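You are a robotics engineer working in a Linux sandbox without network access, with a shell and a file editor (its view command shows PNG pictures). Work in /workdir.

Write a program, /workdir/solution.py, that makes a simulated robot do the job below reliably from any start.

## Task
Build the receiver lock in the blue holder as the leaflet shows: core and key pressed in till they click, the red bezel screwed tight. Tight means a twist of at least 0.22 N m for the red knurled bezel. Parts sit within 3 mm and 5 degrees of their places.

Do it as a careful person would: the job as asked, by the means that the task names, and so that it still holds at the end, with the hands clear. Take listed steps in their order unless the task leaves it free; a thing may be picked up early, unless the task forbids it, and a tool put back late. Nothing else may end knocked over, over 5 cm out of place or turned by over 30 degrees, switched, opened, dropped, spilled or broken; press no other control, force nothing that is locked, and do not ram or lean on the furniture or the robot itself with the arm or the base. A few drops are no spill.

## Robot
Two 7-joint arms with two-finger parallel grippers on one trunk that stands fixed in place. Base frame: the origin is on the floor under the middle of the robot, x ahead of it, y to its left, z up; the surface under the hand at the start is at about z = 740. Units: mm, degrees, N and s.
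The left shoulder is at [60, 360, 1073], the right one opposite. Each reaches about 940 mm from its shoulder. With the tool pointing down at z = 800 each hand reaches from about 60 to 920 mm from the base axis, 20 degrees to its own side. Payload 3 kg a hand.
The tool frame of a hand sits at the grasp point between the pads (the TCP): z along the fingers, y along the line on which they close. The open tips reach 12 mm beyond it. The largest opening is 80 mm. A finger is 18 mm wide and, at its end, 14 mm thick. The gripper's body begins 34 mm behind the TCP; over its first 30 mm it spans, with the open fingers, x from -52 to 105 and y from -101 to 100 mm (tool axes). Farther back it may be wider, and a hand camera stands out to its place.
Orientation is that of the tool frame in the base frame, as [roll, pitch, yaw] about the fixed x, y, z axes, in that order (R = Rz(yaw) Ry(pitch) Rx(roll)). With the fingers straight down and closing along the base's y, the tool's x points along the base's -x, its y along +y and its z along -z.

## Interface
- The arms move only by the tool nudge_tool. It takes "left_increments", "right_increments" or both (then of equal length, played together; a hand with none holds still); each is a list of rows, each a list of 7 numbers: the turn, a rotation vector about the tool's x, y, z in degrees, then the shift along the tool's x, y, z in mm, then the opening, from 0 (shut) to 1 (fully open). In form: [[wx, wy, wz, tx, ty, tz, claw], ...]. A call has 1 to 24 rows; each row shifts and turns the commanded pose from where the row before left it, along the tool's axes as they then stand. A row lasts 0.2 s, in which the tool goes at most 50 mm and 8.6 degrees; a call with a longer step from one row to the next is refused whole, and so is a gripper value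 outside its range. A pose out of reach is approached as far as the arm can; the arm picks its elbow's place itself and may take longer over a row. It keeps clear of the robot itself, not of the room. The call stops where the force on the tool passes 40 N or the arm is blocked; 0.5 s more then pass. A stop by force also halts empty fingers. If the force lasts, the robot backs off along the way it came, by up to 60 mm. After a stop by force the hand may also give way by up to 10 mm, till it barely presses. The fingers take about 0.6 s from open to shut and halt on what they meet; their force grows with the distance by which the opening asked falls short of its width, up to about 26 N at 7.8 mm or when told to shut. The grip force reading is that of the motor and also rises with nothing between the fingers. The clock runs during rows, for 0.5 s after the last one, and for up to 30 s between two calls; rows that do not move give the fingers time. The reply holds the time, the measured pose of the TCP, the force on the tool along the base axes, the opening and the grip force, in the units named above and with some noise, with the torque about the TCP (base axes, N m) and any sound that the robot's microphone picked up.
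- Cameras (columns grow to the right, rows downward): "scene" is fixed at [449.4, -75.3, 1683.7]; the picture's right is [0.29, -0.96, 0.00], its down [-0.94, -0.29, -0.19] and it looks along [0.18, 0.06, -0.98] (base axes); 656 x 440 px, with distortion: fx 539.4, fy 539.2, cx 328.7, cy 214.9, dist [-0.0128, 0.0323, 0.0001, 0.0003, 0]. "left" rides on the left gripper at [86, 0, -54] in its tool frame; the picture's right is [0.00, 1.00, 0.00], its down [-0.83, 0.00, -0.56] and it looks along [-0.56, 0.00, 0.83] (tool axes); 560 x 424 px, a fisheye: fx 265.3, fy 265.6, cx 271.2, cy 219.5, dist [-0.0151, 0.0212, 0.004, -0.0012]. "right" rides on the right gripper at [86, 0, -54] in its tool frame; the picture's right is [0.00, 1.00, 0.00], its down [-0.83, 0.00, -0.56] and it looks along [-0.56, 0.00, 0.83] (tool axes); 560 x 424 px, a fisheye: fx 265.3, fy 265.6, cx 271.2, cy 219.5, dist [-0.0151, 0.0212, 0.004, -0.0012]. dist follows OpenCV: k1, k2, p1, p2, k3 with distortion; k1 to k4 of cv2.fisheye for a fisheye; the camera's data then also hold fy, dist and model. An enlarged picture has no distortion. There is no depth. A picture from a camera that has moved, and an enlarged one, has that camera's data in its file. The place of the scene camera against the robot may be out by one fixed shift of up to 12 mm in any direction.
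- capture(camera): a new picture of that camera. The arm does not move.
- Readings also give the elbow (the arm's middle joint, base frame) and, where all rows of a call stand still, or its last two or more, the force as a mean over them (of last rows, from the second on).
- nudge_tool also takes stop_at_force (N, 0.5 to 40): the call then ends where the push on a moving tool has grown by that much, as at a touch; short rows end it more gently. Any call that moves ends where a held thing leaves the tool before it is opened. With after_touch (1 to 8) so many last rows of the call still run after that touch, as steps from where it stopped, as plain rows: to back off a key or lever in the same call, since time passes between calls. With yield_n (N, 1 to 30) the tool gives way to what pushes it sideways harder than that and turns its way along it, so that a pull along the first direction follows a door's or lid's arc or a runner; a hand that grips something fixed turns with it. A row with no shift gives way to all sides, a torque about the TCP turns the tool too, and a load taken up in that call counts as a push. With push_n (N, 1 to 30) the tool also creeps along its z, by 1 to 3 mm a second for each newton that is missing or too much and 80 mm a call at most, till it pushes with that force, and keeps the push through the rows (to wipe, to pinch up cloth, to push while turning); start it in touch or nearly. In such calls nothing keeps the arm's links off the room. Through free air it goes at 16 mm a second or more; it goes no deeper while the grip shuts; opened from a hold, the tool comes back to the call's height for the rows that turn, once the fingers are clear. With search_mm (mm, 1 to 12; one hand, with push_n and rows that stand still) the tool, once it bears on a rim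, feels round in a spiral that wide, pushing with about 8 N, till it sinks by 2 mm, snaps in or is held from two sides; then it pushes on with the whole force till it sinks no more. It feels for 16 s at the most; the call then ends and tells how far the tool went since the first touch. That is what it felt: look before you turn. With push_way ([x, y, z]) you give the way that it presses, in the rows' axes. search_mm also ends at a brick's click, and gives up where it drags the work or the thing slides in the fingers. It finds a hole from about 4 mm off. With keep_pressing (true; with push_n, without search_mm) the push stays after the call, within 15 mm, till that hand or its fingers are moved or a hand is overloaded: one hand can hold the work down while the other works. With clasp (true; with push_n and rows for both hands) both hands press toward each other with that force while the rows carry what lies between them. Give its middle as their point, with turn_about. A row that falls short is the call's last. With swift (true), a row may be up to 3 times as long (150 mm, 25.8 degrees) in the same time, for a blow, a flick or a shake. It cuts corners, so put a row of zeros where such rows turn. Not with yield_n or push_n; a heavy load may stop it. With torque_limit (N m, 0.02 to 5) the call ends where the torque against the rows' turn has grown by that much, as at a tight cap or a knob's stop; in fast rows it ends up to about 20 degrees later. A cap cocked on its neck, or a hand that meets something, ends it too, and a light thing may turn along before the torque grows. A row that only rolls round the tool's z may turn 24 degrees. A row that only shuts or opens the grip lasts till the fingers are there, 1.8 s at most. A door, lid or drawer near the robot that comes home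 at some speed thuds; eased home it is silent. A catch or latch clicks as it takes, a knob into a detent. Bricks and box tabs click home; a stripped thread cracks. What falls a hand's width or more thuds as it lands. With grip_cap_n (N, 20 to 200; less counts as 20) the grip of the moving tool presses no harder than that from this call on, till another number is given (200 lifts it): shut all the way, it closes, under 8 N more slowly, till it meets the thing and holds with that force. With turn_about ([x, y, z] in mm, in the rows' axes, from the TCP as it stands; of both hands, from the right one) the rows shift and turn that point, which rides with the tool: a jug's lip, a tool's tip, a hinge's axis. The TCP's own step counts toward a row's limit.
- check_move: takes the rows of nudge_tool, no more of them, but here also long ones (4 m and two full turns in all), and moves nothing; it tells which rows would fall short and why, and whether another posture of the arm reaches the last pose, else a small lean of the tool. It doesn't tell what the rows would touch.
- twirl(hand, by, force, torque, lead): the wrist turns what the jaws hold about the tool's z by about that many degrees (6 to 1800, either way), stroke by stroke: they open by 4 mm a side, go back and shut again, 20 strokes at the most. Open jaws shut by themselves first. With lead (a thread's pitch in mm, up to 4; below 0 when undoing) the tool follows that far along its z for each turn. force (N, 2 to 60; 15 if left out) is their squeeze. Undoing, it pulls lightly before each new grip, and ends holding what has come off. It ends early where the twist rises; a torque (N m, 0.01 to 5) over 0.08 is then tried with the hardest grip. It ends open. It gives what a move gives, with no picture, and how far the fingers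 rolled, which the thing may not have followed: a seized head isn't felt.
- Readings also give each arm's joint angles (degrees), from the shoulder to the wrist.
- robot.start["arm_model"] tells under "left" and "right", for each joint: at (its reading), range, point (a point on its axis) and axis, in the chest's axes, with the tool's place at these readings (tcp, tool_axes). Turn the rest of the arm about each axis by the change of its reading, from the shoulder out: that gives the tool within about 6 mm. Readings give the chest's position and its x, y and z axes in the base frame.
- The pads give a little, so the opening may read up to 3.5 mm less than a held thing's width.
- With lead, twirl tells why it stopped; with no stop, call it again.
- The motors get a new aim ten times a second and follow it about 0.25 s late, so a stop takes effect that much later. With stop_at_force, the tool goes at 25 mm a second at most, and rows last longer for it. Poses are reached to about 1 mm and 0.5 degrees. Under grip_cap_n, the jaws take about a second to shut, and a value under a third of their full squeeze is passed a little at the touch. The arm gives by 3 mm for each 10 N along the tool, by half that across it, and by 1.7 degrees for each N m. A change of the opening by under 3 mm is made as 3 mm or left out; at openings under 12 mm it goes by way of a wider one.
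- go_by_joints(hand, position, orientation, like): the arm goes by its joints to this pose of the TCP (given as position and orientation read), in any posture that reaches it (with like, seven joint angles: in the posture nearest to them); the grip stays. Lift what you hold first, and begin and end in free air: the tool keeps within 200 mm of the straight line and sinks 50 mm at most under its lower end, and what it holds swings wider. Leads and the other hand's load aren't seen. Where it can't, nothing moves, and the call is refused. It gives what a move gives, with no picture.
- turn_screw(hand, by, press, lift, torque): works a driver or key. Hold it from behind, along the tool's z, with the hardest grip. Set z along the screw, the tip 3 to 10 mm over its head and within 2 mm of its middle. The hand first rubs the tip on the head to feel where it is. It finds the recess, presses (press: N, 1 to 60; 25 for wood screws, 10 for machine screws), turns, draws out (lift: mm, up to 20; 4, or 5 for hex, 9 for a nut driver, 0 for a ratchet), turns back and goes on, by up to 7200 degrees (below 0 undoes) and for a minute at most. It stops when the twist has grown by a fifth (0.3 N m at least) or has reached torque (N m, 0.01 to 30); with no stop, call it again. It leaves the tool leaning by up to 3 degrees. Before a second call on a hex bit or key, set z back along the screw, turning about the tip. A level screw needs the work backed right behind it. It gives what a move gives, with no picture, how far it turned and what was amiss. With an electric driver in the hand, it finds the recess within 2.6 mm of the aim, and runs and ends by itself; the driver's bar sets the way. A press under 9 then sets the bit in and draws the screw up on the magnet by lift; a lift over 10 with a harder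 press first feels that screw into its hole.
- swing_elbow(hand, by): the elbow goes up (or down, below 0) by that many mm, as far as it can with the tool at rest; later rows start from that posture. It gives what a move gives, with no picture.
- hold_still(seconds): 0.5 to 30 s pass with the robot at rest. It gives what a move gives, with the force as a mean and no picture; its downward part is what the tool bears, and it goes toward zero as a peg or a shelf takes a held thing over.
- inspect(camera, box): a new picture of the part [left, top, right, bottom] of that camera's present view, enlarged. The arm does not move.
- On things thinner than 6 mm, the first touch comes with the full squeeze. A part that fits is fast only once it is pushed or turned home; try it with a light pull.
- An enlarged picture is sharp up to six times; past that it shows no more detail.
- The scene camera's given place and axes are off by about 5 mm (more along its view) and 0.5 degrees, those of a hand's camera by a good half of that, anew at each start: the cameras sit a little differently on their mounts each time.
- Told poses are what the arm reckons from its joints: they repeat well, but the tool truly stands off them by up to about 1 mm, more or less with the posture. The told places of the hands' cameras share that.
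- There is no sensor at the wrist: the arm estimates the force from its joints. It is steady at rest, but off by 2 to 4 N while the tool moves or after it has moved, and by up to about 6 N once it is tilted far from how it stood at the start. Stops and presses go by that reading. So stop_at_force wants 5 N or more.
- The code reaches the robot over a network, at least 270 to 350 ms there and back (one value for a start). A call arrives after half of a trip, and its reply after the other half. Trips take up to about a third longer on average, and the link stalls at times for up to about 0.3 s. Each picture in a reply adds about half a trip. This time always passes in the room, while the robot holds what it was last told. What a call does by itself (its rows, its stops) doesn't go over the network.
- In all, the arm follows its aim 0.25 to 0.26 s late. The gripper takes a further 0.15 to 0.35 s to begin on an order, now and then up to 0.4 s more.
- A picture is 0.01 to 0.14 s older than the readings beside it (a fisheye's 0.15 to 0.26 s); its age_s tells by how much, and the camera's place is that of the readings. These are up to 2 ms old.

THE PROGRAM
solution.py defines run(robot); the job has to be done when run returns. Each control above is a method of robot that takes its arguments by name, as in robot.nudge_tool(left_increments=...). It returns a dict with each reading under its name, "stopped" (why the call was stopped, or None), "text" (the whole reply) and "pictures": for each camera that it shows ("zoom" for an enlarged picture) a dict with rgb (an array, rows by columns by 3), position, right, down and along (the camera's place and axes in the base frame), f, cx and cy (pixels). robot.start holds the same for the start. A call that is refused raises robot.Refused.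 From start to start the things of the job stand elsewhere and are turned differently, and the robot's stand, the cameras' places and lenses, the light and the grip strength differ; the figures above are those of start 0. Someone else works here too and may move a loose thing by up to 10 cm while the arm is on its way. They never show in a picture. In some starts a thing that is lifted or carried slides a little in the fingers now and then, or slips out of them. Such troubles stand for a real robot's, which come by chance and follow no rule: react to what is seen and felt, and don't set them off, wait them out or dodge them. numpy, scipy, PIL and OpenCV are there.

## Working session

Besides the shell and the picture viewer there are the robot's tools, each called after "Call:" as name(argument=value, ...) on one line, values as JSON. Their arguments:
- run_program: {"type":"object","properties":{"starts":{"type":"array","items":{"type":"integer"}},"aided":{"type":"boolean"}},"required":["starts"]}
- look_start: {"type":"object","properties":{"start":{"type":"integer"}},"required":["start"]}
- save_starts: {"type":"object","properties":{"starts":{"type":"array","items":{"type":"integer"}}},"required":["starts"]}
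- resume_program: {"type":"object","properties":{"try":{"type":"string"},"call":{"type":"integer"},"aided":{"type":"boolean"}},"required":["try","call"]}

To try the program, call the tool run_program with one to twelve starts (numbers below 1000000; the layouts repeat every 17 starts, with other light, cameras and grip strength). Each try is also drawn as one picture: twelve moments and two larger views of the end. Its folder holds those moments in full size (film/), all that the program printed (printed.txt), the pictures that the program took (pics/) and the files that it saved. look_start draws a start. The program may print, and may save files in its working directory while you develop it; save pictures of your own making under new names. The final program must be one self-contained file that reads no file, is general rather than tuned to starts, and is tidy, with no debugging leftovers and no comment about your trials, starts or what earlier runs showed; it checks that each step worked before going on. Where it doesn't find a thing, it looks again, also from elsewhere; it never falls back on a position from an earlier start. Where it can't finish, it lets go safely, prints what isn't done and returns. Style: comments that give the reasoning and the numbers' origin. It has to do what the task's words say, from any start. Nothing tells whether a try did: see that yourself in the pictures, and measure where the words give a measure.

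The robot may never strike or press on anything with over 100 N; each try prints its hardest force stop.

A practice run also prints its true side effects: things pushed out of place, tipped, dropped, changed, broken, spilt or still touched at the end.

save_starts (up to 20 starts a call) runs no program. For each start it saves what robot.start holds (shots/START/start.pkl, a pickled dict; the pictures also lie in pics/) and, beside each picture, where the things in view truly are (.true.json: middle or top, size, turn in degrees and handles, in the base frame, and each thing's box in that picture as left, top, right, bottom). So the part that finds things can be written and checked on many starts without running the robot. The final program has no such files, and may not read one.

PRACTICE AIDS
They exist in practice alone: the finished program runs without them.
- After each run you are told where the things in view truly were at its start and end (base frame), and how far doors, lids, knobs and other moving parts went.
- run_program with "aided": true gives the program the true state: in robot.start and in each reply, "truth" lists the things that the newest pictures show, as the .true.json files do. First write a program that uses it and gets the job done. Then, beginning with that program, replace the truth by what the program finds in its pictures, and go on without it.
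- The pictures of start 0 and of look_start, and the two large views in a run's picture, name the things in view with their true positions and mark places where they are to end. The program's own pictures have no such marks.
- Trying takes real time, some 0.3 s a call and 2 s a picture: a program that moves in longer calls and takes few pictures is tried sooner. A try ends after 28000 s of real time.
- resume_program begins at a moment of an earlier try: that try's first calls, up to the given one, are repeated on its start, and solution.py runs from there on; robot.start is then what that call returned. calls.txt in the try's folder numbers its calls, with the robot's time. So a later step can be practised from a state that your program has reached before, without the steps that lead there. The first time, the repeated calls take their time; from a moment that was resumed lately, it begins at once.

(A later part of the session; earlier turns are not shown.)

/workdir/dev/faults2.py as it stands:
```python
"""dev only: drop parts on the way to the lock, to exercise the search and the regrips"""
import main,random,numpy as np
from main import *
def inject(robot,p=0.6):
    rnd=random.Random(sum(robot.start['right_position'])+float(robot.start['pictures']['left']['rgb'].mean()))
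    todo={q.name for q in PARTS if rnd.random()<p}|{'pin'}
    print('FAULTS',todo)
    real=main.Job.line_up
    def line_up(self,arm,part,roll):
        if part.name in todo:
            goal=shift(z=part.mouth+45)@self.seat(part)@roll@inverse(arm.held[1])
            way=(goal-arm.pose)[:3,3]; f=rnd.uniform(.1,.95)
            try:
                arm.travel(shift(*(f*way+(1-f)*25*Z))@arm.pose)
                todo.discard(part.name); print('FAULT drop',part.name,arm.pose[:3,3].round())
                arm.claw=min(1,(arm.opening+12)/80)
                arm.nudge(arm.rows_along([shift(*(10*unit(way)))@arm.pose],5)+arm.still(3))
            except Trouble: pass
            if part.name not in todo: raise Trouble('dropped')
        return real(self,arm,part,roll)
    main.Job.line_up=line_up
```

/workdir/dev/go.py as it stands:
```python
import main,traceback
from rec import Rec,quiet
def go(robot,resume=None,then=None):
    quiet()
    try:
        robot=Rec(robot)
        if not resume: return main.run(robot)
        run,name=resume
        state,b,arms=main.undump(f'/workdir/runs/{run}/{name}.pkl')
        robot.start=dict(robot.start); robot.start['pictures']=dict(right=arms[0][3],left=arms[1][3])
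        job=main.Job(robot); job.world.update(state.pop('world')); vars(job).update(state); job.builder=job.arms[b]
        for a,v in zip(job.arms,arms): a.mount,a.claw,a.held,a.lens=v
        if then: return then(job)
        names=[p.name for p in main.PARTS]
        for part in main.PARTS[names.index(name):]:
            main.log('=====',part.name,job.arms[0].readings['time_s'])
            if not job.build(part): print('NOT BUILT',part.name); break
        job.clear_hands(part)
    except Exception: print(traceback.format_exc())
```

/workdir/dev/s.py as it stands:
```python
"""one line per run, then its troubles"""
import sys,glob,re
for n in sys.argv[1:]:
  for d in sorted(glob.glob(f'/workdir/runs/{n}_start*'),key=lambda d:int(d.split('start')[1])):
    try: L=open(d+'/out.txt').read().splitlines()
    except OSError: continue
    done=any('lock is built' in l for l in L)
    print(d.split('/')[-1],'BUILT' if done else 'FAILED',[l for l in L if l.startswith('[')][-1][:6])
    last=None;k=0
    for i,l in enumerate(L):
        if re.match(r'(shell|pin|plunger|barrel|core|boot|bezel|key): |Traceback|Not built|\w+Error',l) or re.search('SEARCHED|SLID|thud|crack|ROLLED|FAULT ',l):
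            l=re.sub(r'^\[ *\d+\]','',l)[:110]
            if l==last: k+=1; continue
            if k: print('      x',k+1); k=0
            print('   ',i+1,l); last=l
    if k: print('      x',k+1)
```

Call:
run_program(starts=[62,65,66,68,69,70,72,73], aided=true)

```text
start 62: the program ran to its end; ended at 1802 s after 702 calls; force stops 0; side effects: none; picture: runs/030_start62/film.png
truly, at the start (base frame, mm): blue lock holder middle [711.0, -180.0, 756.0], turned 131.0 degrees; chrome lock shell middle [807.0, -33.0, 775.0], turned -65.0 degrees; long steel pin middle [793.0, 112.0, 765.0], turned 3.0 degrees; dark plunger middle [743.0, 162.0, 759.0], turned -153.0 degrees; brass barrel middle [703.0, 224.0, 762.0], turned -177.0 degrees; rubber boot middle [659.0, 217.0, 762.0], turned 82.0 degrees; black faced core middle [717.0, 44.0, 758.0], turned -25.0 degrees; red knurled bezel middle [668.0, 125.0, 756.0], turned 94.0 degrees; orange key middle [651.0, 30.0, 775.0], turned -90.0 degrees; receiver parts board middle [715.0, 105.0, 752.0], turned -90.0 degrees
truly, at the end (base frame, mm): blue lock holder middle [711.0, -180.0, 756.0], turned 131.0 degrees; chrome lock shell middle [749.0, -224.0, 790.0], turned -49.0 degrees; long steel pin middle [715.0, -184.0, 771.0], turned -139.0 degrees; dark plunger middle [102.0, 212.0, 56.0], turned 159.0 degrees; brass barrel middle [703.0, 224.0, 762.0], turned -177.0 degrees; rubber boot middle [659.0, 217.0, 762.0], turned 82.0 degrees; black faced core middle [717.0, 44.0, 758.0], turned -25.0 degrees; red knurled bezel middle [668.0, 125.0, 756.0], turned 94.0 degrees; orange key middle [652.0, 30.0, 775.0], turned -90.0 degrees; green t-shirt middle [663.0, -697.0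, 781.0], its own corners (two of the hem, then the upper outer ends) [[794.0, -698.0, 743.0], [647.0, -721.0, 742.0], [759.0, -592.0, 741.0], [748.0, -764.0, 741.0]], the middle of its top edge [532.0, -671.0, 748.0], 13% lying open
FAULTS {'bezel', 'key', 'pin', 'plunger'}

start 65: the program ran to its end; ended at 1621 s after 754 calls; force stops 0; side effects: none; picture: runs/030_start65/film.png
truly, at the start (base frame, mm): blue lock holder middle [781.0, -32.0, 756.0], turned 96.0 degrees; chrome lock shell middle [782.0, 335.0, 779.0], turned -90.0 degrees; long steel pin middle [850.0, 262.0, 765.0], turned 1.0 degrees; dark plunger middle [865.0, 142.0, 759.0], turned 161.0 degrees; brass barrel middle [690.0, 137.0, 762.0], turned -140.0 degrees; rubber boot middle [730.0, 387.0, 758.0], turned 32.0 degrees; black faced core middle [744.0, 161.0, 758.0], turned -63.0 degrees; red knurled bezel middle [686.0, 278.0, 756.0], turned 50.0 degrees; orange key middle [708.0, 180.0, 775.0], turned -90.0 degrees; receiver parts board middle [772.0, 255.0, 752.0], turned -90.0 degrees
truly, at the end (base frame, mm): blue lock holder middle [781.0, -32.0, 756.0], turned 96.0 degrees; chrome lock shell middle [787.0, -89.0, 790.0], turned -84.0 degrees; long steel pin middle [781.0, -36.0, 771.0], turned -174.0 degrees; brass barrel middle [788.0, -89.0, 807.0], turned 94.0 degrees; rubber boot middle [787.0, -89.0, 797.0], turned -33.0 degrees; black faced core middle [788.0, -89.0, 814.0], turned 91.0 degrees; red knurled bezel middle [787.0, -89.0, 817.0], turned -37.0 degrees; orange key middle [788.0, -89.0, 833.0], turned -86.0 degrees; green t-shirt middle [713.0, -547.0, 781.0], its own corners (two of the hem, then the upper outer ends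) [[844.0, -548.0, 743.0], [697.0, -571.0, 742.0], [810.0, -442.0, 741.0], [798.0, -613.0, 741.0]], the middle of its top edge [583.0, -521.0, 748.0], 13% lying open
FAULTS {'plunger', 'pin', 'shell', 'barrel'}

start 66: the program ran to its end; ended at 1849 s after 868 calls; force stops 0; side effects: none; picture: runs/030_start66/film.png
truly, at the start (base frame, mm): blue lock holder middle [613.0, -129.0, 756.0], turned 78.0 degrees; chrome lock shell middle [694.0, 110.0, 779.0], turned 79.0 degrees; long steel pin middle [743.0, 162.0, 765.0], turned 3.0 degrees; dark plunger middle [675.0, 220.0, 759.0], turned 31.0 degrees; brass barrel middle [607.0, 290.0, 750.0], turned -3.0 degrees; rubber boot middle [543.0, 212.0, 758.0], turned -1.0 degrees; black faced core middle [646.0, 63.0, 758.0], turned 48.0 degrees; red knurled bezel middle [583.0, 128.0, 756.0], turned -157.0 degrees; orange key middle [601.0, 80.0, 775.0], turned -90.0 degrees; receiver parts board middle [665.0, 155.0, 752.0], turned -90.0 degrees
truly, at the end (base frame, mm): blue lock holder middle [613.0, -129.0, 756.0], turned 78.0 degrees; chrome lock shell middle [600.0, -185.0, 790.0], turned 79.0 degrees; long steel pin middle [612.0, -133.0, 771.0], turned 166.0 degrees; rubber boot middle [601.0, -185.0, 797.0], turned -60.0 degrees; black faced core middle [600.0, -185.0, 814.0], turned 73.0 degrees; red knurled bezel middle [600.0, -185.0, 817.0], turned 164.0 degrees; orange key middle [500.0, -29.0, 743.0], turned 30.0 degrees; green t-shirt middle [613.0, -647.0, 781.0], its own corners (two of the hem, then the upper outer ends) [[744.0, -648.0, 743.0], [597.0, -671.0, 742.0], [710.0, -542.0, 741.0], [698.0, -713.0, 741.0]], the middle of its top edge [483.0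, -621.0, 748.0], 13% lying open
FAULTS {'pin', 'core', 'key', 'plunger'}

start 68: the program ran to its end; ended at 1609 s after 585 calls; force stops 0; side effects: none; picture: runs/030_start68/film.png
truly, at the start (base frame, mm): blue lock holder middle [632.0, -125.0, 756.0], turned -170.0 degrees; chrome lock shell middle [692.0, 272.0, 779.0], turned -14.0 degrees; long steel pin middle [725.0, 163.0, 765.0], turned -5.0 degrees; dark plunger middle [779.0, 163.0, 750.0], turned -93.0 degrees; brass barrel middle [635.0, 104.0, 762.0], turned -9.0 degrees; rubber boot middle [603.0, 270.0, 762.0], turned -8.0 degrees; black faced core middle [609.0, 67.0, 758.0], turned -22.0 degrees; red knurled bezel middle [582.0, 164.0, 756.0], turned -95.0 degrees; orange key middle [577.0, 94.0, 775.0], turned -95.0 degrees; receiver parts board middle [647.0, 163.0, 752.0], turned -95.0 degrees; receiver lock leaflet middle [910.0, -45.0, 873.0], turned -90.0 degrees
truly, at the end (base frame, mm): blue lock holder middle [632.0, -125.0, 756.0], turned -170.0 degrees; chrome lock shell middle [689.0, -116.0, 790.0], turned 10.0 degrees; long steel pin middle [637.0, -124.0, 771.0], turned 60.0 degrees; brass barrel middle [635.0, 104.0, 762.0], turned -9.0 degrees; rubber boot middle [603.0, 270.0, 762.0], turned -8.0 degrees; black faced core middle [609.0, 67.0, 758.0], turned -22.0 degrees; red knurled bezel middle [582.0, 164.0, 756.0], turned -95.0 degrees; orange key middle [577.0, 94.0, 775.0], turned -95.0 degrees; green t-shirt middle [613.0, -647.0, 781.0], its own corners (two of the hem, then the upper outer ends) [[744.0, -648.0, 743.0], [597.0, -671.0, 742.0], [710.0, -542.0, 741.0], [698.0, -713.0, 741.0]], the middle of its top edge [483.0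, -621.0, 748.0], 13% lying open
FAULTS {'bezel', 'core', 'barrel', 'pin', 'plunger'}

start 69: the program ran to its end; ended at 1859 s after 844 calls; force stops 0; side effects: none; picture: runs/030_start69/film.png
truly, at the start (base frame, mm): blue lock holder middle [700.0, -174.0, 756.0], turned 11.0 degrees; chrome lock shell middle [687.0, 294.0, 775.0], turned -112.0 degrees; long steel pin middle [789.0, 170.0, 765.0], turned 8.0 degrees; dark plunger middle [731.0, 300.0, 750.0], turned 9.0 degrees; brass barrel middle [743.0, 44.0, 762.0], turned -165.0 degrees; rubber boot middle [689.0, 217.0, 762.0], turned 47.0 degrees; black faced core middle [748.0, 191.0, 758.0], turned -103.0 degrees; red knurled bezel middle [636.0, 145.0, 756.0], turned -177.0 degrees; orange key middle [658.0, 73.0, 775.0], turned -84.0 degrees; receiver parts board middle [713.0, 154.0, 752.0], turned -84.0 degrees; receiver lock leaflet middle [955.0, -63.0, 873.0], turned -92.0 degrees
truly, at the end (base frame, mm): blue lock holder middle [700.0, -174.0, 756.0], turned 11.0 degrees; chrome lock shell middle [643.0, -184.0, 790.0], turned 10.0 degrees; long steel pin middle [695.0, -174.0, 771.0], turned 101.0 degrees; rubber boot middle [643.0, -184.0, 797.0], turned -76.0 degrees; black faced core middle [643.0, -184.0, 814.0], turned 5.0 degrees; red knurled bezel middle [643.0, -184.0, 817.0], turned 128.0 degrees; orange key middle [643.0, -184.0, 832.0], turned -169.0 degrees; green t-shirt middle [663.0, -647.0, 781.0], its own corners (two of the hem, then the upper outer ends) [[794.0, -648.0, 743.0], [647.0, -671.0, 742.0], [759.0, -542.0, 741.0], [748.0, -714.0, 741.0]], the middle of its top edge [532.0, -621.0, 748.0], 13% lying open
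FAULTS {'key', 'barrel', 'plunger', 'boot', 'shell', 'pin', 'bezel'}

start 70: the program ran to its end; ended at 1448 s after 687 calls; force stops 0; side effects: none; picture: runs/030_start70/film.png
truly, at the start (base frame, mm): blue lock holder middle [740.0, -118.0, 756.0], turned 90.0 degrees; chrome lock shell middle [624.0, 258.0, 779.0], turned 102.0 degrees; long steel pin middle [793.0, 262.0, 765.0], turned 2.0 degrees; dark plunger middle [854.0, 203.0, 750.0], turned 88.0 degrees; brass barrel middle [856.0, 287.0, 750.0], turned 3.0 degrees; rubber boot middle [662.0, 384.0, 759.0], turned 111.0 degrees; black faced core middle [630.0, 128.0, 754.0], turned -73.0 degrees; red knurled bezel middle [777.0, 380.0, 755.0], turned 125.0 degrees; orange key middle [651.0, 180.0, 775.0], turned -90.0 degrees; receiver parts board middle [715.0, 255.0, 752.0], turned -90.0 degrees
truly, at the end (base frame, mm): blue lock holder middle [740.0, -118.0, 756.0], turned 90.0 degrees; chrome lock shell middle [740.0, -175.0, 790.0], turned -89.0 degrees; long steel pin middle [740.0, -122.0, 771.0], turned 0.0 degrees; rubber boot middle [739.0, -176.0, 797.0], turned -59.0 degrees; black faced core middle [740.0, -175.0, 814.0], turned 86.0 degrees; red knurled bezel middle [740.0, -175.0, 817.0], turned 48.0 degrees; orange key middle [740.0, -175.0, 833.0], turned -87.0 degrees; green t-shirt middle [663.0, -547.0, 781.0], its own corners (two of the hem, then the upper outer ends) [[794.0, -548.0, 743.0], [647.0, -571.0, 742.0], [759.0, -442.0, 741.0], [748.0, -614.0, 741.0]], the middle of its top edge [532.0, -521.0, 748.0], 13% lying open
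FAULTS {'boot', 'pin', 'bezel'}

start 72: the program ran to its end; ended at 1986 s after 833 calls; force stops 0; side effects: none; picture: runs/030_start72/film.png
truly, at the start (base frame, mm): blue lock holder middle [638.0, -205.0, 756.0], turned 18.0 degrees; chrome lock shell middle [704.0, 1.0, 779.0], turned 153.0 degrees; long steel pin middle [720.0, 109.0, 765.0], turned -5.0 degrees; dark plunger middle [763.0, 200.0, 759.0], turned -24.0 degrees; brass barrel middle [717.0, 246.0, 750.0], turned 162.0 degrees; rubber boot middle [603.0, 213.0, 762.0], turned -159.0 degrees; black faced core middle [650.0, 212.0, 758.0], turned -151.0 degrees; red knurled bezel middle [631.0, 92.0, 756.0], turned 123.0 degrees; orange key middle [569.0, 47.0, 775.0], turned -98.0 degrees; receiver parts board middle [642.0, 113.0, 752.0], turned -98.0 degrees; receiver lock leaflet middle [913.0, -106.0, 873.0], turned -92.0 degrees
truly, at the end (base frame, mm): blue lock holder middle [638.0, -205.0, 756.0], turned 18.0 degrees; chrome lock shell middle [583.0, -223.0, 790.0], turned -161.0 degrees; long steel pin middle [634.0, -206.0, 771.0], turned 107.0 degrees; rubber boot middle [583.0, -222.0, 797.0], turned 123.0 degrees; black faced core middle [583.0, -223.0, 814.0], turned -167.0 degrees; red knurled bezel middle [583.0, -223.0, 817.0], turned 78.0 degrees; orange key middle [614.0, -28.0, 743.0], turned -101.0 degrees; green t-shirt middle [613.0, -697.0, 781.0], its own corners (two of the hem, then the upper outer ends) [[744.0, -698.0, 743.0], [597.0, -721.0, 742.0], [709.0, -592.0, 741.0], [698.0, -764.0, 741.0]], the middle of its top edge [482.0, -671.0, 748.0], 13% lying open
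FAULTS {'pin', 'shell', 'core', 'key', 'plunger', 'boot'}

start 73: the program ran to its end; ended at 1702 s after 680 calls; force stops 0; side effects: shell plunger on the floor; picture: runs/030_start73/film.png
truly, at the start (base frame, mm): blue lock holder middle [655.0, -177.0, 756.0], turned -11.0 degrees; chrome lock shell middle [758.0, 286.0, 755.0], turned -178.0 degrees; long steel pin middle [793.0, 112.0, 765.0], turned 2.0 degrees; dark plunger middle [770.0, -42.0, 750.0], turned 3.0 degrees; brass barrel middle [819.0, -35.0, 753.0], turned -47.0 degrees; rubber boot middle [650.0, 175.0, 762.0], turned -90.0 degrees; black faced core middle [758.0, 154.0, 758.0], turned 28.0 degrees; red knurled bezel middle [686.0, 80.0, 756.0], turned -16.0 degrees; orange key middle [651.0, 30.0, 775.0], turned -90.0 degrees; receiver parts board middle [715.0, 105.0, 752.0], turned -90.0 degrees
truly, at the end (base frame, mm): blue lock holder middle [655.0, -177.0, 756.0], turned -11.0 degrees; chrome lock shell middle [598.0, -166.0, 790.0], turned 169.0 degrees; long steel pin middle [650.0, -176.0, 771.0], turned 79.0 degrees; brass barrel middle [819.0, -35.0, 753.0], turned -47.0 degrees; rubber boot middle [650.0, 175.0, 762.0], turned -90.0 degrees; black faced core middle [758.0, 154.0, 758.0], turned 28.0 degrees; red knurled bezel middle [686.0, 80.0, 756.0], turned -16.0 degrees; orange key middle [651.0, 30.0, 775.0], turned -90.0 degrees; green t-shirt middle [663.0, -697.0, 781.0], its own corners (two of the hem, then the upper outer ends) [[794.0, -698.0, 743.0], [647.0, -721.0, 742.0], [760.0, -592.0, 741.0], [748.0, -763.0, 741.0]], the middle of its top edge [533.0, -671.0, 748.0], 13% lying open
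FAULTS {'core', 'pin', 'plunger', 'boot'}
```

```bash
cd /workdir; python3 dev/s.py 030 | cut -c1-130; for s in 62 68 73; do grep -A6 "FAULT drop plunger" runs/030_start$s/out.txt | grep "FAULT\|TROUBLE" | cut -c1-120; grep "TROUBLE" runs/030_start$s/out.txt | tail -12 | cut -c8-70 | uniq; done
```

```text
030_start62 FAILED [3574]
    91 FAULT drop pin [771.  52. 824.]
    92 pin: dropped
    143 pin: the pin has slid
    184 pin: the pin doesn't show in the lock
    241 FAULT drop plunger [ 639. -110.  855.]
    242 plunger: dropped
    244  call nudge_tool right 452.8 thud None
    291 plunger: the holder or the plunger is nowhere to be seen
      x 2
    383 plunger: the plunger isn't where it was
      x 2
    489 plunger: the plunger isn't as it was
    497 plunger: the plunger isn't where it was
    556 plunger: this may not be the plunger
    597 plunger: the plunger isn't where it was
      x 2
    704 plunger: the holder or the plunger is nowhere to be seen
    763 plunger: the plunger isn't where it was
      x 2
    823 Not built in: plunger, barrel, core, boot, bezel, key
030_start65 BUILT [2675]
    48 FAULT drop shell [782. 239. 852.]
    49 shell: dropped
    131 FAULT drop pin [826. 178. 824.]
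    132 pin: dropped
    262 FAULT drop plunger [611. -28. 842.]
    263 plunger: dropped
    288 plunger: the plunger isn't where it was
      x 2
    437 FAULT drop barrel [670. -48. 866.]
    438 barrel: dropped
    621  SLID [-0.    0.02  3.89] [-0.33  1.89 -0.12]
030_start66 FAILED [2886]
    48 shell: stopped in row 8 (left hand): the held thing left the tool; the commanded pose is now the measured one
    55 shell: the shell doesn't show in the lock
    67 shell: the shell isn't as it was
    73 shell: the shell isn't where it was
    154 FAULT drop pin [718. 110. 824.]
    155 pin: dropped
    245 FAULT drop plunger [628. -37. 868.]
    246  call nudge_tool left 432.0 thud None
    247 plunger: dropped
    435 FAULT drop core [ 576. -103.  893.]
    436 core: dropped
    559 bezel: stopped in row 7 (left hand): the held thing left the tool; the commanded pose is now the measured one
    651 FAULT drop key [603. -29. 881.]
    652 key: dropped
    670 key: there is no way to take the key
    679 key: this may not be the key
    695 key: there is no way to take the key
    721 key: this may not be the key
    736 key: there is no way to take the key
      x 2
    853 Not built in: key
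030_start68 FAILED [3299]
    87 FAULT drop pin [676.  44. 824.]
    88 pin: dropped
    228 FAULT drop plunger [651. -92. 888.]
    229 plunger: dropped
    231  call go_by_joints right 484.6 thud None
    288 plunger: this may not be the plunger
    313 plunger: the plunger isn't where it was
      x 3
    498 plunger: the plunger isn't as it was
    504 plunger: the plunger isn't where it was
    576 plunger: the plunger isn't as it was
      x 3
    608 plunger: the plunger isn't where it was
    669 plunger: the plunger isn't as it was
      x 2
    690 plunger: the plunger isn't where it was
    692 Not built in: plunger, barrel, core, boot, bezel, key
030_start69 BUILT [2975]
    52 FAULT drop shell [681. 223. 847.]
    53 shell: dropped
    161 FAULT drop pin [757. -11. 826.]
    162 pin: dropped
    386 FAULT drop barrel [688. -80. 870.]
    387  call nudge_tool left 807.5 thud None
    388 barrel: dropped
    410  ROLLED 129.48 102.9 [-0.02 -0.11 19.07]
    585 FAULT drop boot [666.  18. 865.]
    586  call nudge_tool left 1230.6 thud None
    587 boot: dropped
    619 boot: stopped in row 1 (right hand): the held thing left the tool; the commanded pose is now the measured one
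    632 boot: stopped in row 3 (right hand): the held thing left the tool; the commanded pose is now the measured one
    680 FAULT drop bezel [638.  49. 839.]
    681 bezel: dropped
    766 FAULT drop key [655. -42. 882.]
    767  call nudge_tool right 1680.3 thud None
    768 key: dropped
    830  SEARCHED [0.49 0.33 0.86] [-2.9  0.2  1.2] 
030_start70 BUILT [2372]
    51 shell: the shell has slid
    97 FAULT drop pin [756.  18. 826.]
    98 pin: dropped
    141  SLID [ 0.43 -0.03  0.81] [-0.    1.13  0.03]
    193 plunger: stopped (left hand): the held thing left the tool; the commanded pose is now the measured one
    337 core: the core isn't as it was
    344 core: the core isn't where it was
    467 FAULT drop boot [ 723. -161.  896.]
    468 boot: dropped
    581  SLID [-0.23  0.24  8.84] [-0.89 -0.09  0.24]
    584 FAULT drop bezel [592. -51. 838.]
    585 bezel: dropped
030_start72 FAILED [3379]
    51 FAULT drop shell [ 621. -153.  857.]
    52 shell: dropped
    151 FAULT drop pin [684. -96. 827.]
    152 pin: dropped
    262 FAULT drop plunger [ 603. -170.  883.]
    263  call nudge_tool left 517.0 thud None
    264 plunger: dropped
    420 FAULT drop core [569. -70. 889.]
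    421  call nudge_tool right 806.3 thud None
    422 core: dropped
    537 FAULT drop boot [594.  -4. 865.]
    538  call nudge_tool left 1074.8 thud None
    539 boot: dropped
    673 FAULT drop key [574.   3. 864.]
    674 key: dropped
    691 key: there is no way to take the key
    699 key: this may not be the key
    716 key: there is no way to take the key
      x 2
    732 key: this may not be the key
    749 key: there is no way to take the key
      x 2
    766 key: this may not be the key
    783 key: there is no way to take the key
      x 2
    800 key: this may not be the key
    817 key: the holder or the key is nowhere to be seen
    846 key: there is no way to take the key
    848 Not built in: key
030_start73 FAILED [3019]
    46  SLID [-0.21  0.1  11.57] [ 0.07 -0.02  0.31]
    111 FAULT drop pin [ 701. -135.  826.]
    112  call nudge_tool left 232.6 thud None
    113 pin: dropped
    257 plunger: stopped in row 4 (left hand): the held thing left the tool; the commanded pose is now the measured on
    328 FAULT drop plunger [ 580. -107.  898.]
    329  call nudge_tool left 745.8 thud None
    330 plunger: dropped
    359 plunger: the plunger isn't where it was
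    409 plunger: the plunger isn't as it was
    416 plunger: the plunger isn't where it was
    465 plunger: the holder or the plunger is nowhere to be seen
    524 plunger: the plunger isn't where it was
    562 plunger: the right hand met something
    571 plunger: the plunger isn't where it was
      x 4
    744 Not built in: plunger, barrel, core, boot, bezel, key
FAULT drop plunger [ 639. -110.  855.]
[ 701] TROUBLE [([341.0, 190.0, 750.0], 90, -56.0)]
TROUBLE []
FAULT drop plunger [651. -92. 888.]
[ 749] TROUBLE [([389.0, 6.0, 750.0], 90, 7.0)]
TROUBLE []
FAULT drop plunger [ 580. -107.  898.]
[1134] TROUBLE [([673.0, -608.0, 64.0], 43, -45.0)]
TROUBLE [([527.0, 3.0, 750.0], 180, -14.0)]
TROUBLE [([673.0, -608.0, 64.0], 43, -45.0)]
TROUBLE []
```

```bash
cd /workdir; ls dev | head -100; wc -l dev/p[0-9]*_*.py; cat solution.py
```

```text
__pycache__
build.py
e1.py
e10.py
e2.py
e3.py
e4.py
e5.py
e6.py
e7.py
e8.py
e9.py
ed.py
exp.py
faults.py
faults2.py
final_025.py
go.py
lib0.py
main.py
meas.py
models_dev.py
mont.py
off.py
p1_geometry.py
p2_models.py
p3_vision.py
p4_search.py
p5_arm.py
p6_grips.py
p7_scene.py
p8_job.py
p9_dev.py
parts_dev.py
r14.sh
rec.py
s.py
strip.py
stub.py
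sv.py
t1.py
t10.py
t11.py
t12.py
t13.py
t14.py
t15.py
t16.py
t17.py
t18.py
t19.py
t2.py
t20.py
t21.py
t22.py
t23.py
t24.py
t25.py
t26.py
t27.py
t28.py
t29.py
t3.py
t30.py
t31.py
t32.py
t33.py
t34.py
t35.py
t36.py
t37.py
t38.py
t39.py
t4.py
t40.py
t41.py
t42.py
t43.py
t44.py
t45.py
t46.py
t5.py
t6.py
t7.py
t8.py
t9.py
v.sh
x1.py
x2.py
x3.py
x4.py
x5.py
   369 dev/p1_geometry.py
   168 dev/p2_models.py
   278 dev/p3_vision.py
   216 dev/p4_search.py
   409 dev/p5_arm.py
   172 dev/p6_grips.py
   297 dev/p7_scene.py
   435 dev/p8_job.py
    44 dev/p9_dev.py
  2388 total
import sys; sys.path.insert(0,'/workdir/dev')
from go import go
import faults2
def run(robot):
    from rec import quiet
    faults2.inject(robot); go(robot)
```

```bash
cd /workdir/dev; cat p6_grips.py
```

```text
# ----------------------------------------------------------------------------
# Choosing grips
# ----------------------------------------------------------------------------


class Grip:
    """The tool's pose in a part's frame, the width between the pads, and what speaks against it."""

    def __init__(self, pose, width, cost=0.0, opening=None):
        self.pose, self.width, self.cost, self.opening = pose, width, cost, opening


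def grip_pose(height, depth, roll, lean):
    """The point at that height on the part's axis lies at that z of the tool."""
    return shift(z=height) @ turn(Z, roll) @ turn(Y, lean) @ DOWN @ shift(z=-depth)


def rolls_of(zone, pose):
    """The ways the pads may close on a zone; on a round one, the first of them is level."""
    if zone[3] is None:
        return heading(pose[2, :3]) + np.arange(0, 360, 15)
    return zone[3], zone[3] + 180


def contact(zone, tool):
    """The length of the zone that lies between the pads."""
    axis = np.outer(np.arange(zone[0], zone[1], 0.5), Z)
    return 0.5 * (FINGER.solids[0].distance(apply(inverse(tool), axis) + 5 * Y) < -0.4).sum()


def fitting(part, grips, slack=0.0):
    """The grips in which only the pads' faces meet the part, even if they are off by the slack."""
    kept = []
    for width in {grip.width for grip in grips}:
        alike = [grip for grip in grips if grip.width == width]
        poses = np.array([inverse(grip.pose) for grip in alike])
        slips = np.zeros(poses.shape)
        slips[:, ::2, 3] = slack * poses[:, ::2, 2]  # along the part's axis and the pads' faces
        gaps = np.min([clearance(poses + side * slips, part.shape.skin[::2],
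                                 hand_outline(np.eye(4), width + 0.8), limit=1.0)
                       for side in (-1, 1)], axis=0)
        kept += [grip for grip, gap in zip(alike, gaps) if gap > 0.1]
    return kept


def building_grips(part, pose):
    """The grips with which a part can be built in."""
    zone, (height, depth, leans) = part.zones[0], part.hold
    return fitting(part, [
        Grip(grip_pose(height, depth, roll, lean), zone[2], ((abs(lean) - leans[0]) / 20) ** 2)
        for roll in rolls_of(zone, pose) for lean in leans])


def lifting_grips(part, pose):
    """The grips from above with which a part can be lifted as it lies."""
    up, grips = pose[2, :3], []
    for zone in part.zones:
        heights = np.arange(zone[0] - 4, zone[1] + 5, max(1.25, (zone[1] - zone[0]) / 8))
        for roll in rolls_of(zone, pose):
            steepest = math.degrees(math.atan2(up @ turn(Z, roll)[:3, 0], up[2]))
            for lean in steepest + np.array([0, -12, 12, -24, 24, -36, 36]):
                attitude = grip_pose(0, 0, roll, lean)
                slant = angle_between(-attitude[:3, 2], up)
                if slant > 40:
                    continue
                for height, depth in product(heights, (3, 6, 9)):
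                    tool = shift(z=height) @ attitude @ shift(z=-depth)
                    length = contact(zone, tool)
                    # A long line of contact near the part's middle keeps it from swinging.
                    cost = (max(0, 12 - length) / 5) ** 2 + (slant / 30) ** 2 + depth / 20 \
                        + abs(height - part.shape.middle[2]) / 30 + 2 * abs(up @ tool[:3, 1])
                    if length >= 4:
                        grips.append(Grip(tool, zone[2], cost))
    return grips + last_grips(part, pose)


def last_grips(part, pose):
    """Grips that will do to get a small part out of a tight place."""
    if part.shape not in (PLUNGER, BARREL, CORE):
        return []
    up, length, width = pose[2, :3], part.shape.high[2], part.zones[0][2]
    if up[2] > 0.9:  # by its top 2.8 mm: a barrel that sits on its lugs stands out by only 4
        return [Grip(grip_pose(length + 0.4, 9, roll, 0), width, 5) for roll in range(0, 360, 15)]
    # By its two ends, if its sides are hemmed in.
    return [Grip(grip_pose(length / 2, depth, heading(up) + lean, 90) @ turn(Z, roll), length,
                 4 + (lean / 30) ** 2 + depth / 20)
            for depth in (6, 9, 11) for lean in range(-30, 31, 10) for roll in (-90, 90)
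            if abs(up[2]) < 0.5]


def reachable(arm, pose, grips):
    """The grips that this arm can take and lift from, with its strain added to their cost."""
    if not grips:
        return []
    # Grips of one attitude lie within a few cm of each other, so one of them stands for all.
    kinds = [grip.pose[:3, :3].round(3).tobytes() for grip in grips]
    tools = dict(zip(kinds, (pose @ grip.pose for grip in grips)))
    poses = np.array(list(tools.values()))
    strain = arm.strain(np.vstack([poses, poses @ shift(z=-60)]))[1].reshape(2, -1).max(axis=0)
    strain = dict(zip(tools, strain))
    return [Grip(grip.pose, grip.width, grip.cost + strain[kind])
            for grip, kind in zip(grips, kinds) if strain[kind] < np.inf]


def with_room(part, pose, grips, things, slack, least=0.7):
    """Yields the grips that the open fingers can get to, about best first, with their opening."""
    grips = sorted(grips, key=lambda grip: grip.cost)
    for first in range(0, len(grips), 50):
        found = []
        for grip in fitting(part, grips[first:first + 50], slack):
            tool = pose @ grip.pose
            if room(tool, grip.width, things, limit=3)[0] < least:
                continue
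            way = [tool @ shift(z=-back) for back in (0, 12, 30)]
            gap, margin = max((min(room(way, grip.width + 2 * margin, things, limit=3).min(),
                                   room(way, grip.width + 2 * margin, [(part.shape, pose)],
                                        limit=3).min() + 0.5), margin) for margin in (2.5, 5))
            if gap >= least:
                found.append(Grip(grip.pose, grip.width, grip.cost + 0.3 * (3 - gap) ** 2,
                                  grip.width + 2 * margin))
        yield from sorted(found, key=lambda grip: grip.cost)


def beside(grips, giver, width):
    """The grips that a second hand can take, and see to, while the giver's tool holds on."""
    if not grips:
        return []
    things = hand_outline(giver, width) + hand_outline(giver, width + 8)[1:]
    way = np.array([[grip.pose @ shift(z=-back) for back in (0, 15, 30, 70)] for grip in grips])
    gaps = np.minimum(*(room(way, grips[0].width + more, things, limit=5) for more in (0, 8)))
    cameras = (way[:, 2:] @ MOUNT)[..., :3, 3].reshape(-1, 1, 3)
    fractions = np.linspace(0, 0.8, 12)[:, None]
    targets = np.repeat(way[:, 0, 2, 3], 2)[:, None, None] * Z
    sights = apply(inverse(giver), cameras + fractions * (targets - cameras)).reshape(-1, 3)
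    shown = HAND.distance(sights).reshape(len(grips), -1).min(axis=1) > 6
    return [Grip(grip.pose, grip.width, grip.cost + 0.15 * (5 - gap) ** 2, grip.width + 8)
            for grip, gap in zip(grips, gaps.reshape(-1, 4).min(axis=1) * shown) if gap > 1.8]


def meeting(giver, taker, grips, things):
    """Where the giver's tool is to be, and by which grip the taker is to take its load; or None.

    Each hand comes from its own side. Low places are preferred: from there a part falls less.
    """
    side = 1 if giver.side == "left" else -1
    attitudes = np.array([turn(Z, side * bearing) @ turn(Y, -slant) @ turn(Z, roll) @ DOWN
                          for bearing in (-30, -60, -90) for slant in (20, 45, 70, 85)
                          for roll in range(0, 360, 20)])
    grips = sorted(grips, key=lambda grip: grip.cost)[:12]
    steps = np.array([giver.held[1] @ grip.pose for grip in grips])
    for height in (110, 150, 200):
        gives = shift(540, 0, TABLE_Z + height) @ attitudes
        give_joints, give_strain = giver.strain(gives)
        give_strain[room(gives, giver.opening, things, giver.held) < 15] = np.inf
        takes = gives[:, None] @ steps
        from_own_side = (side * takes[..., 1, 2] > 0.2) & (takes[..., 2, 2] < 0.1)
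        give, grip = np.nonzero((give_strain < 1)[:, None] & from_own_side)
        if not len(give):
            continue
        takes = takes[give, grip]
        take_joints, take_strain = taker.strain(takes)
        apart = np.linalg.norm(giver.kinematics.balls(give_joints[give])[:, :, None]
                               - taker.kinematics.balls(take_joints)[:, None], axis=3)
        costs = give_strain[give] + take_strain + [grips[k].cost for k in grip] \
            + np.abs(give_joints[give] - giver.joints).max(axis=1) / 150 \
            + takes[:, 2, 2] ** 2 / 4 + np.where(apart.min(axis=(1, 2)) > 200, 0, np.inf)
        for k in np.argsort(costs)[:30]:
            way = [takes[k], takes[k] @ shift(z=-70)]
            if costs[k] < np.inf and room(way, 50, things).min() > 15 \
                    and taker.strain(way)[1].max() < 1.5:
                return gives[give[k]], grips[grip[k]]
    return None
```

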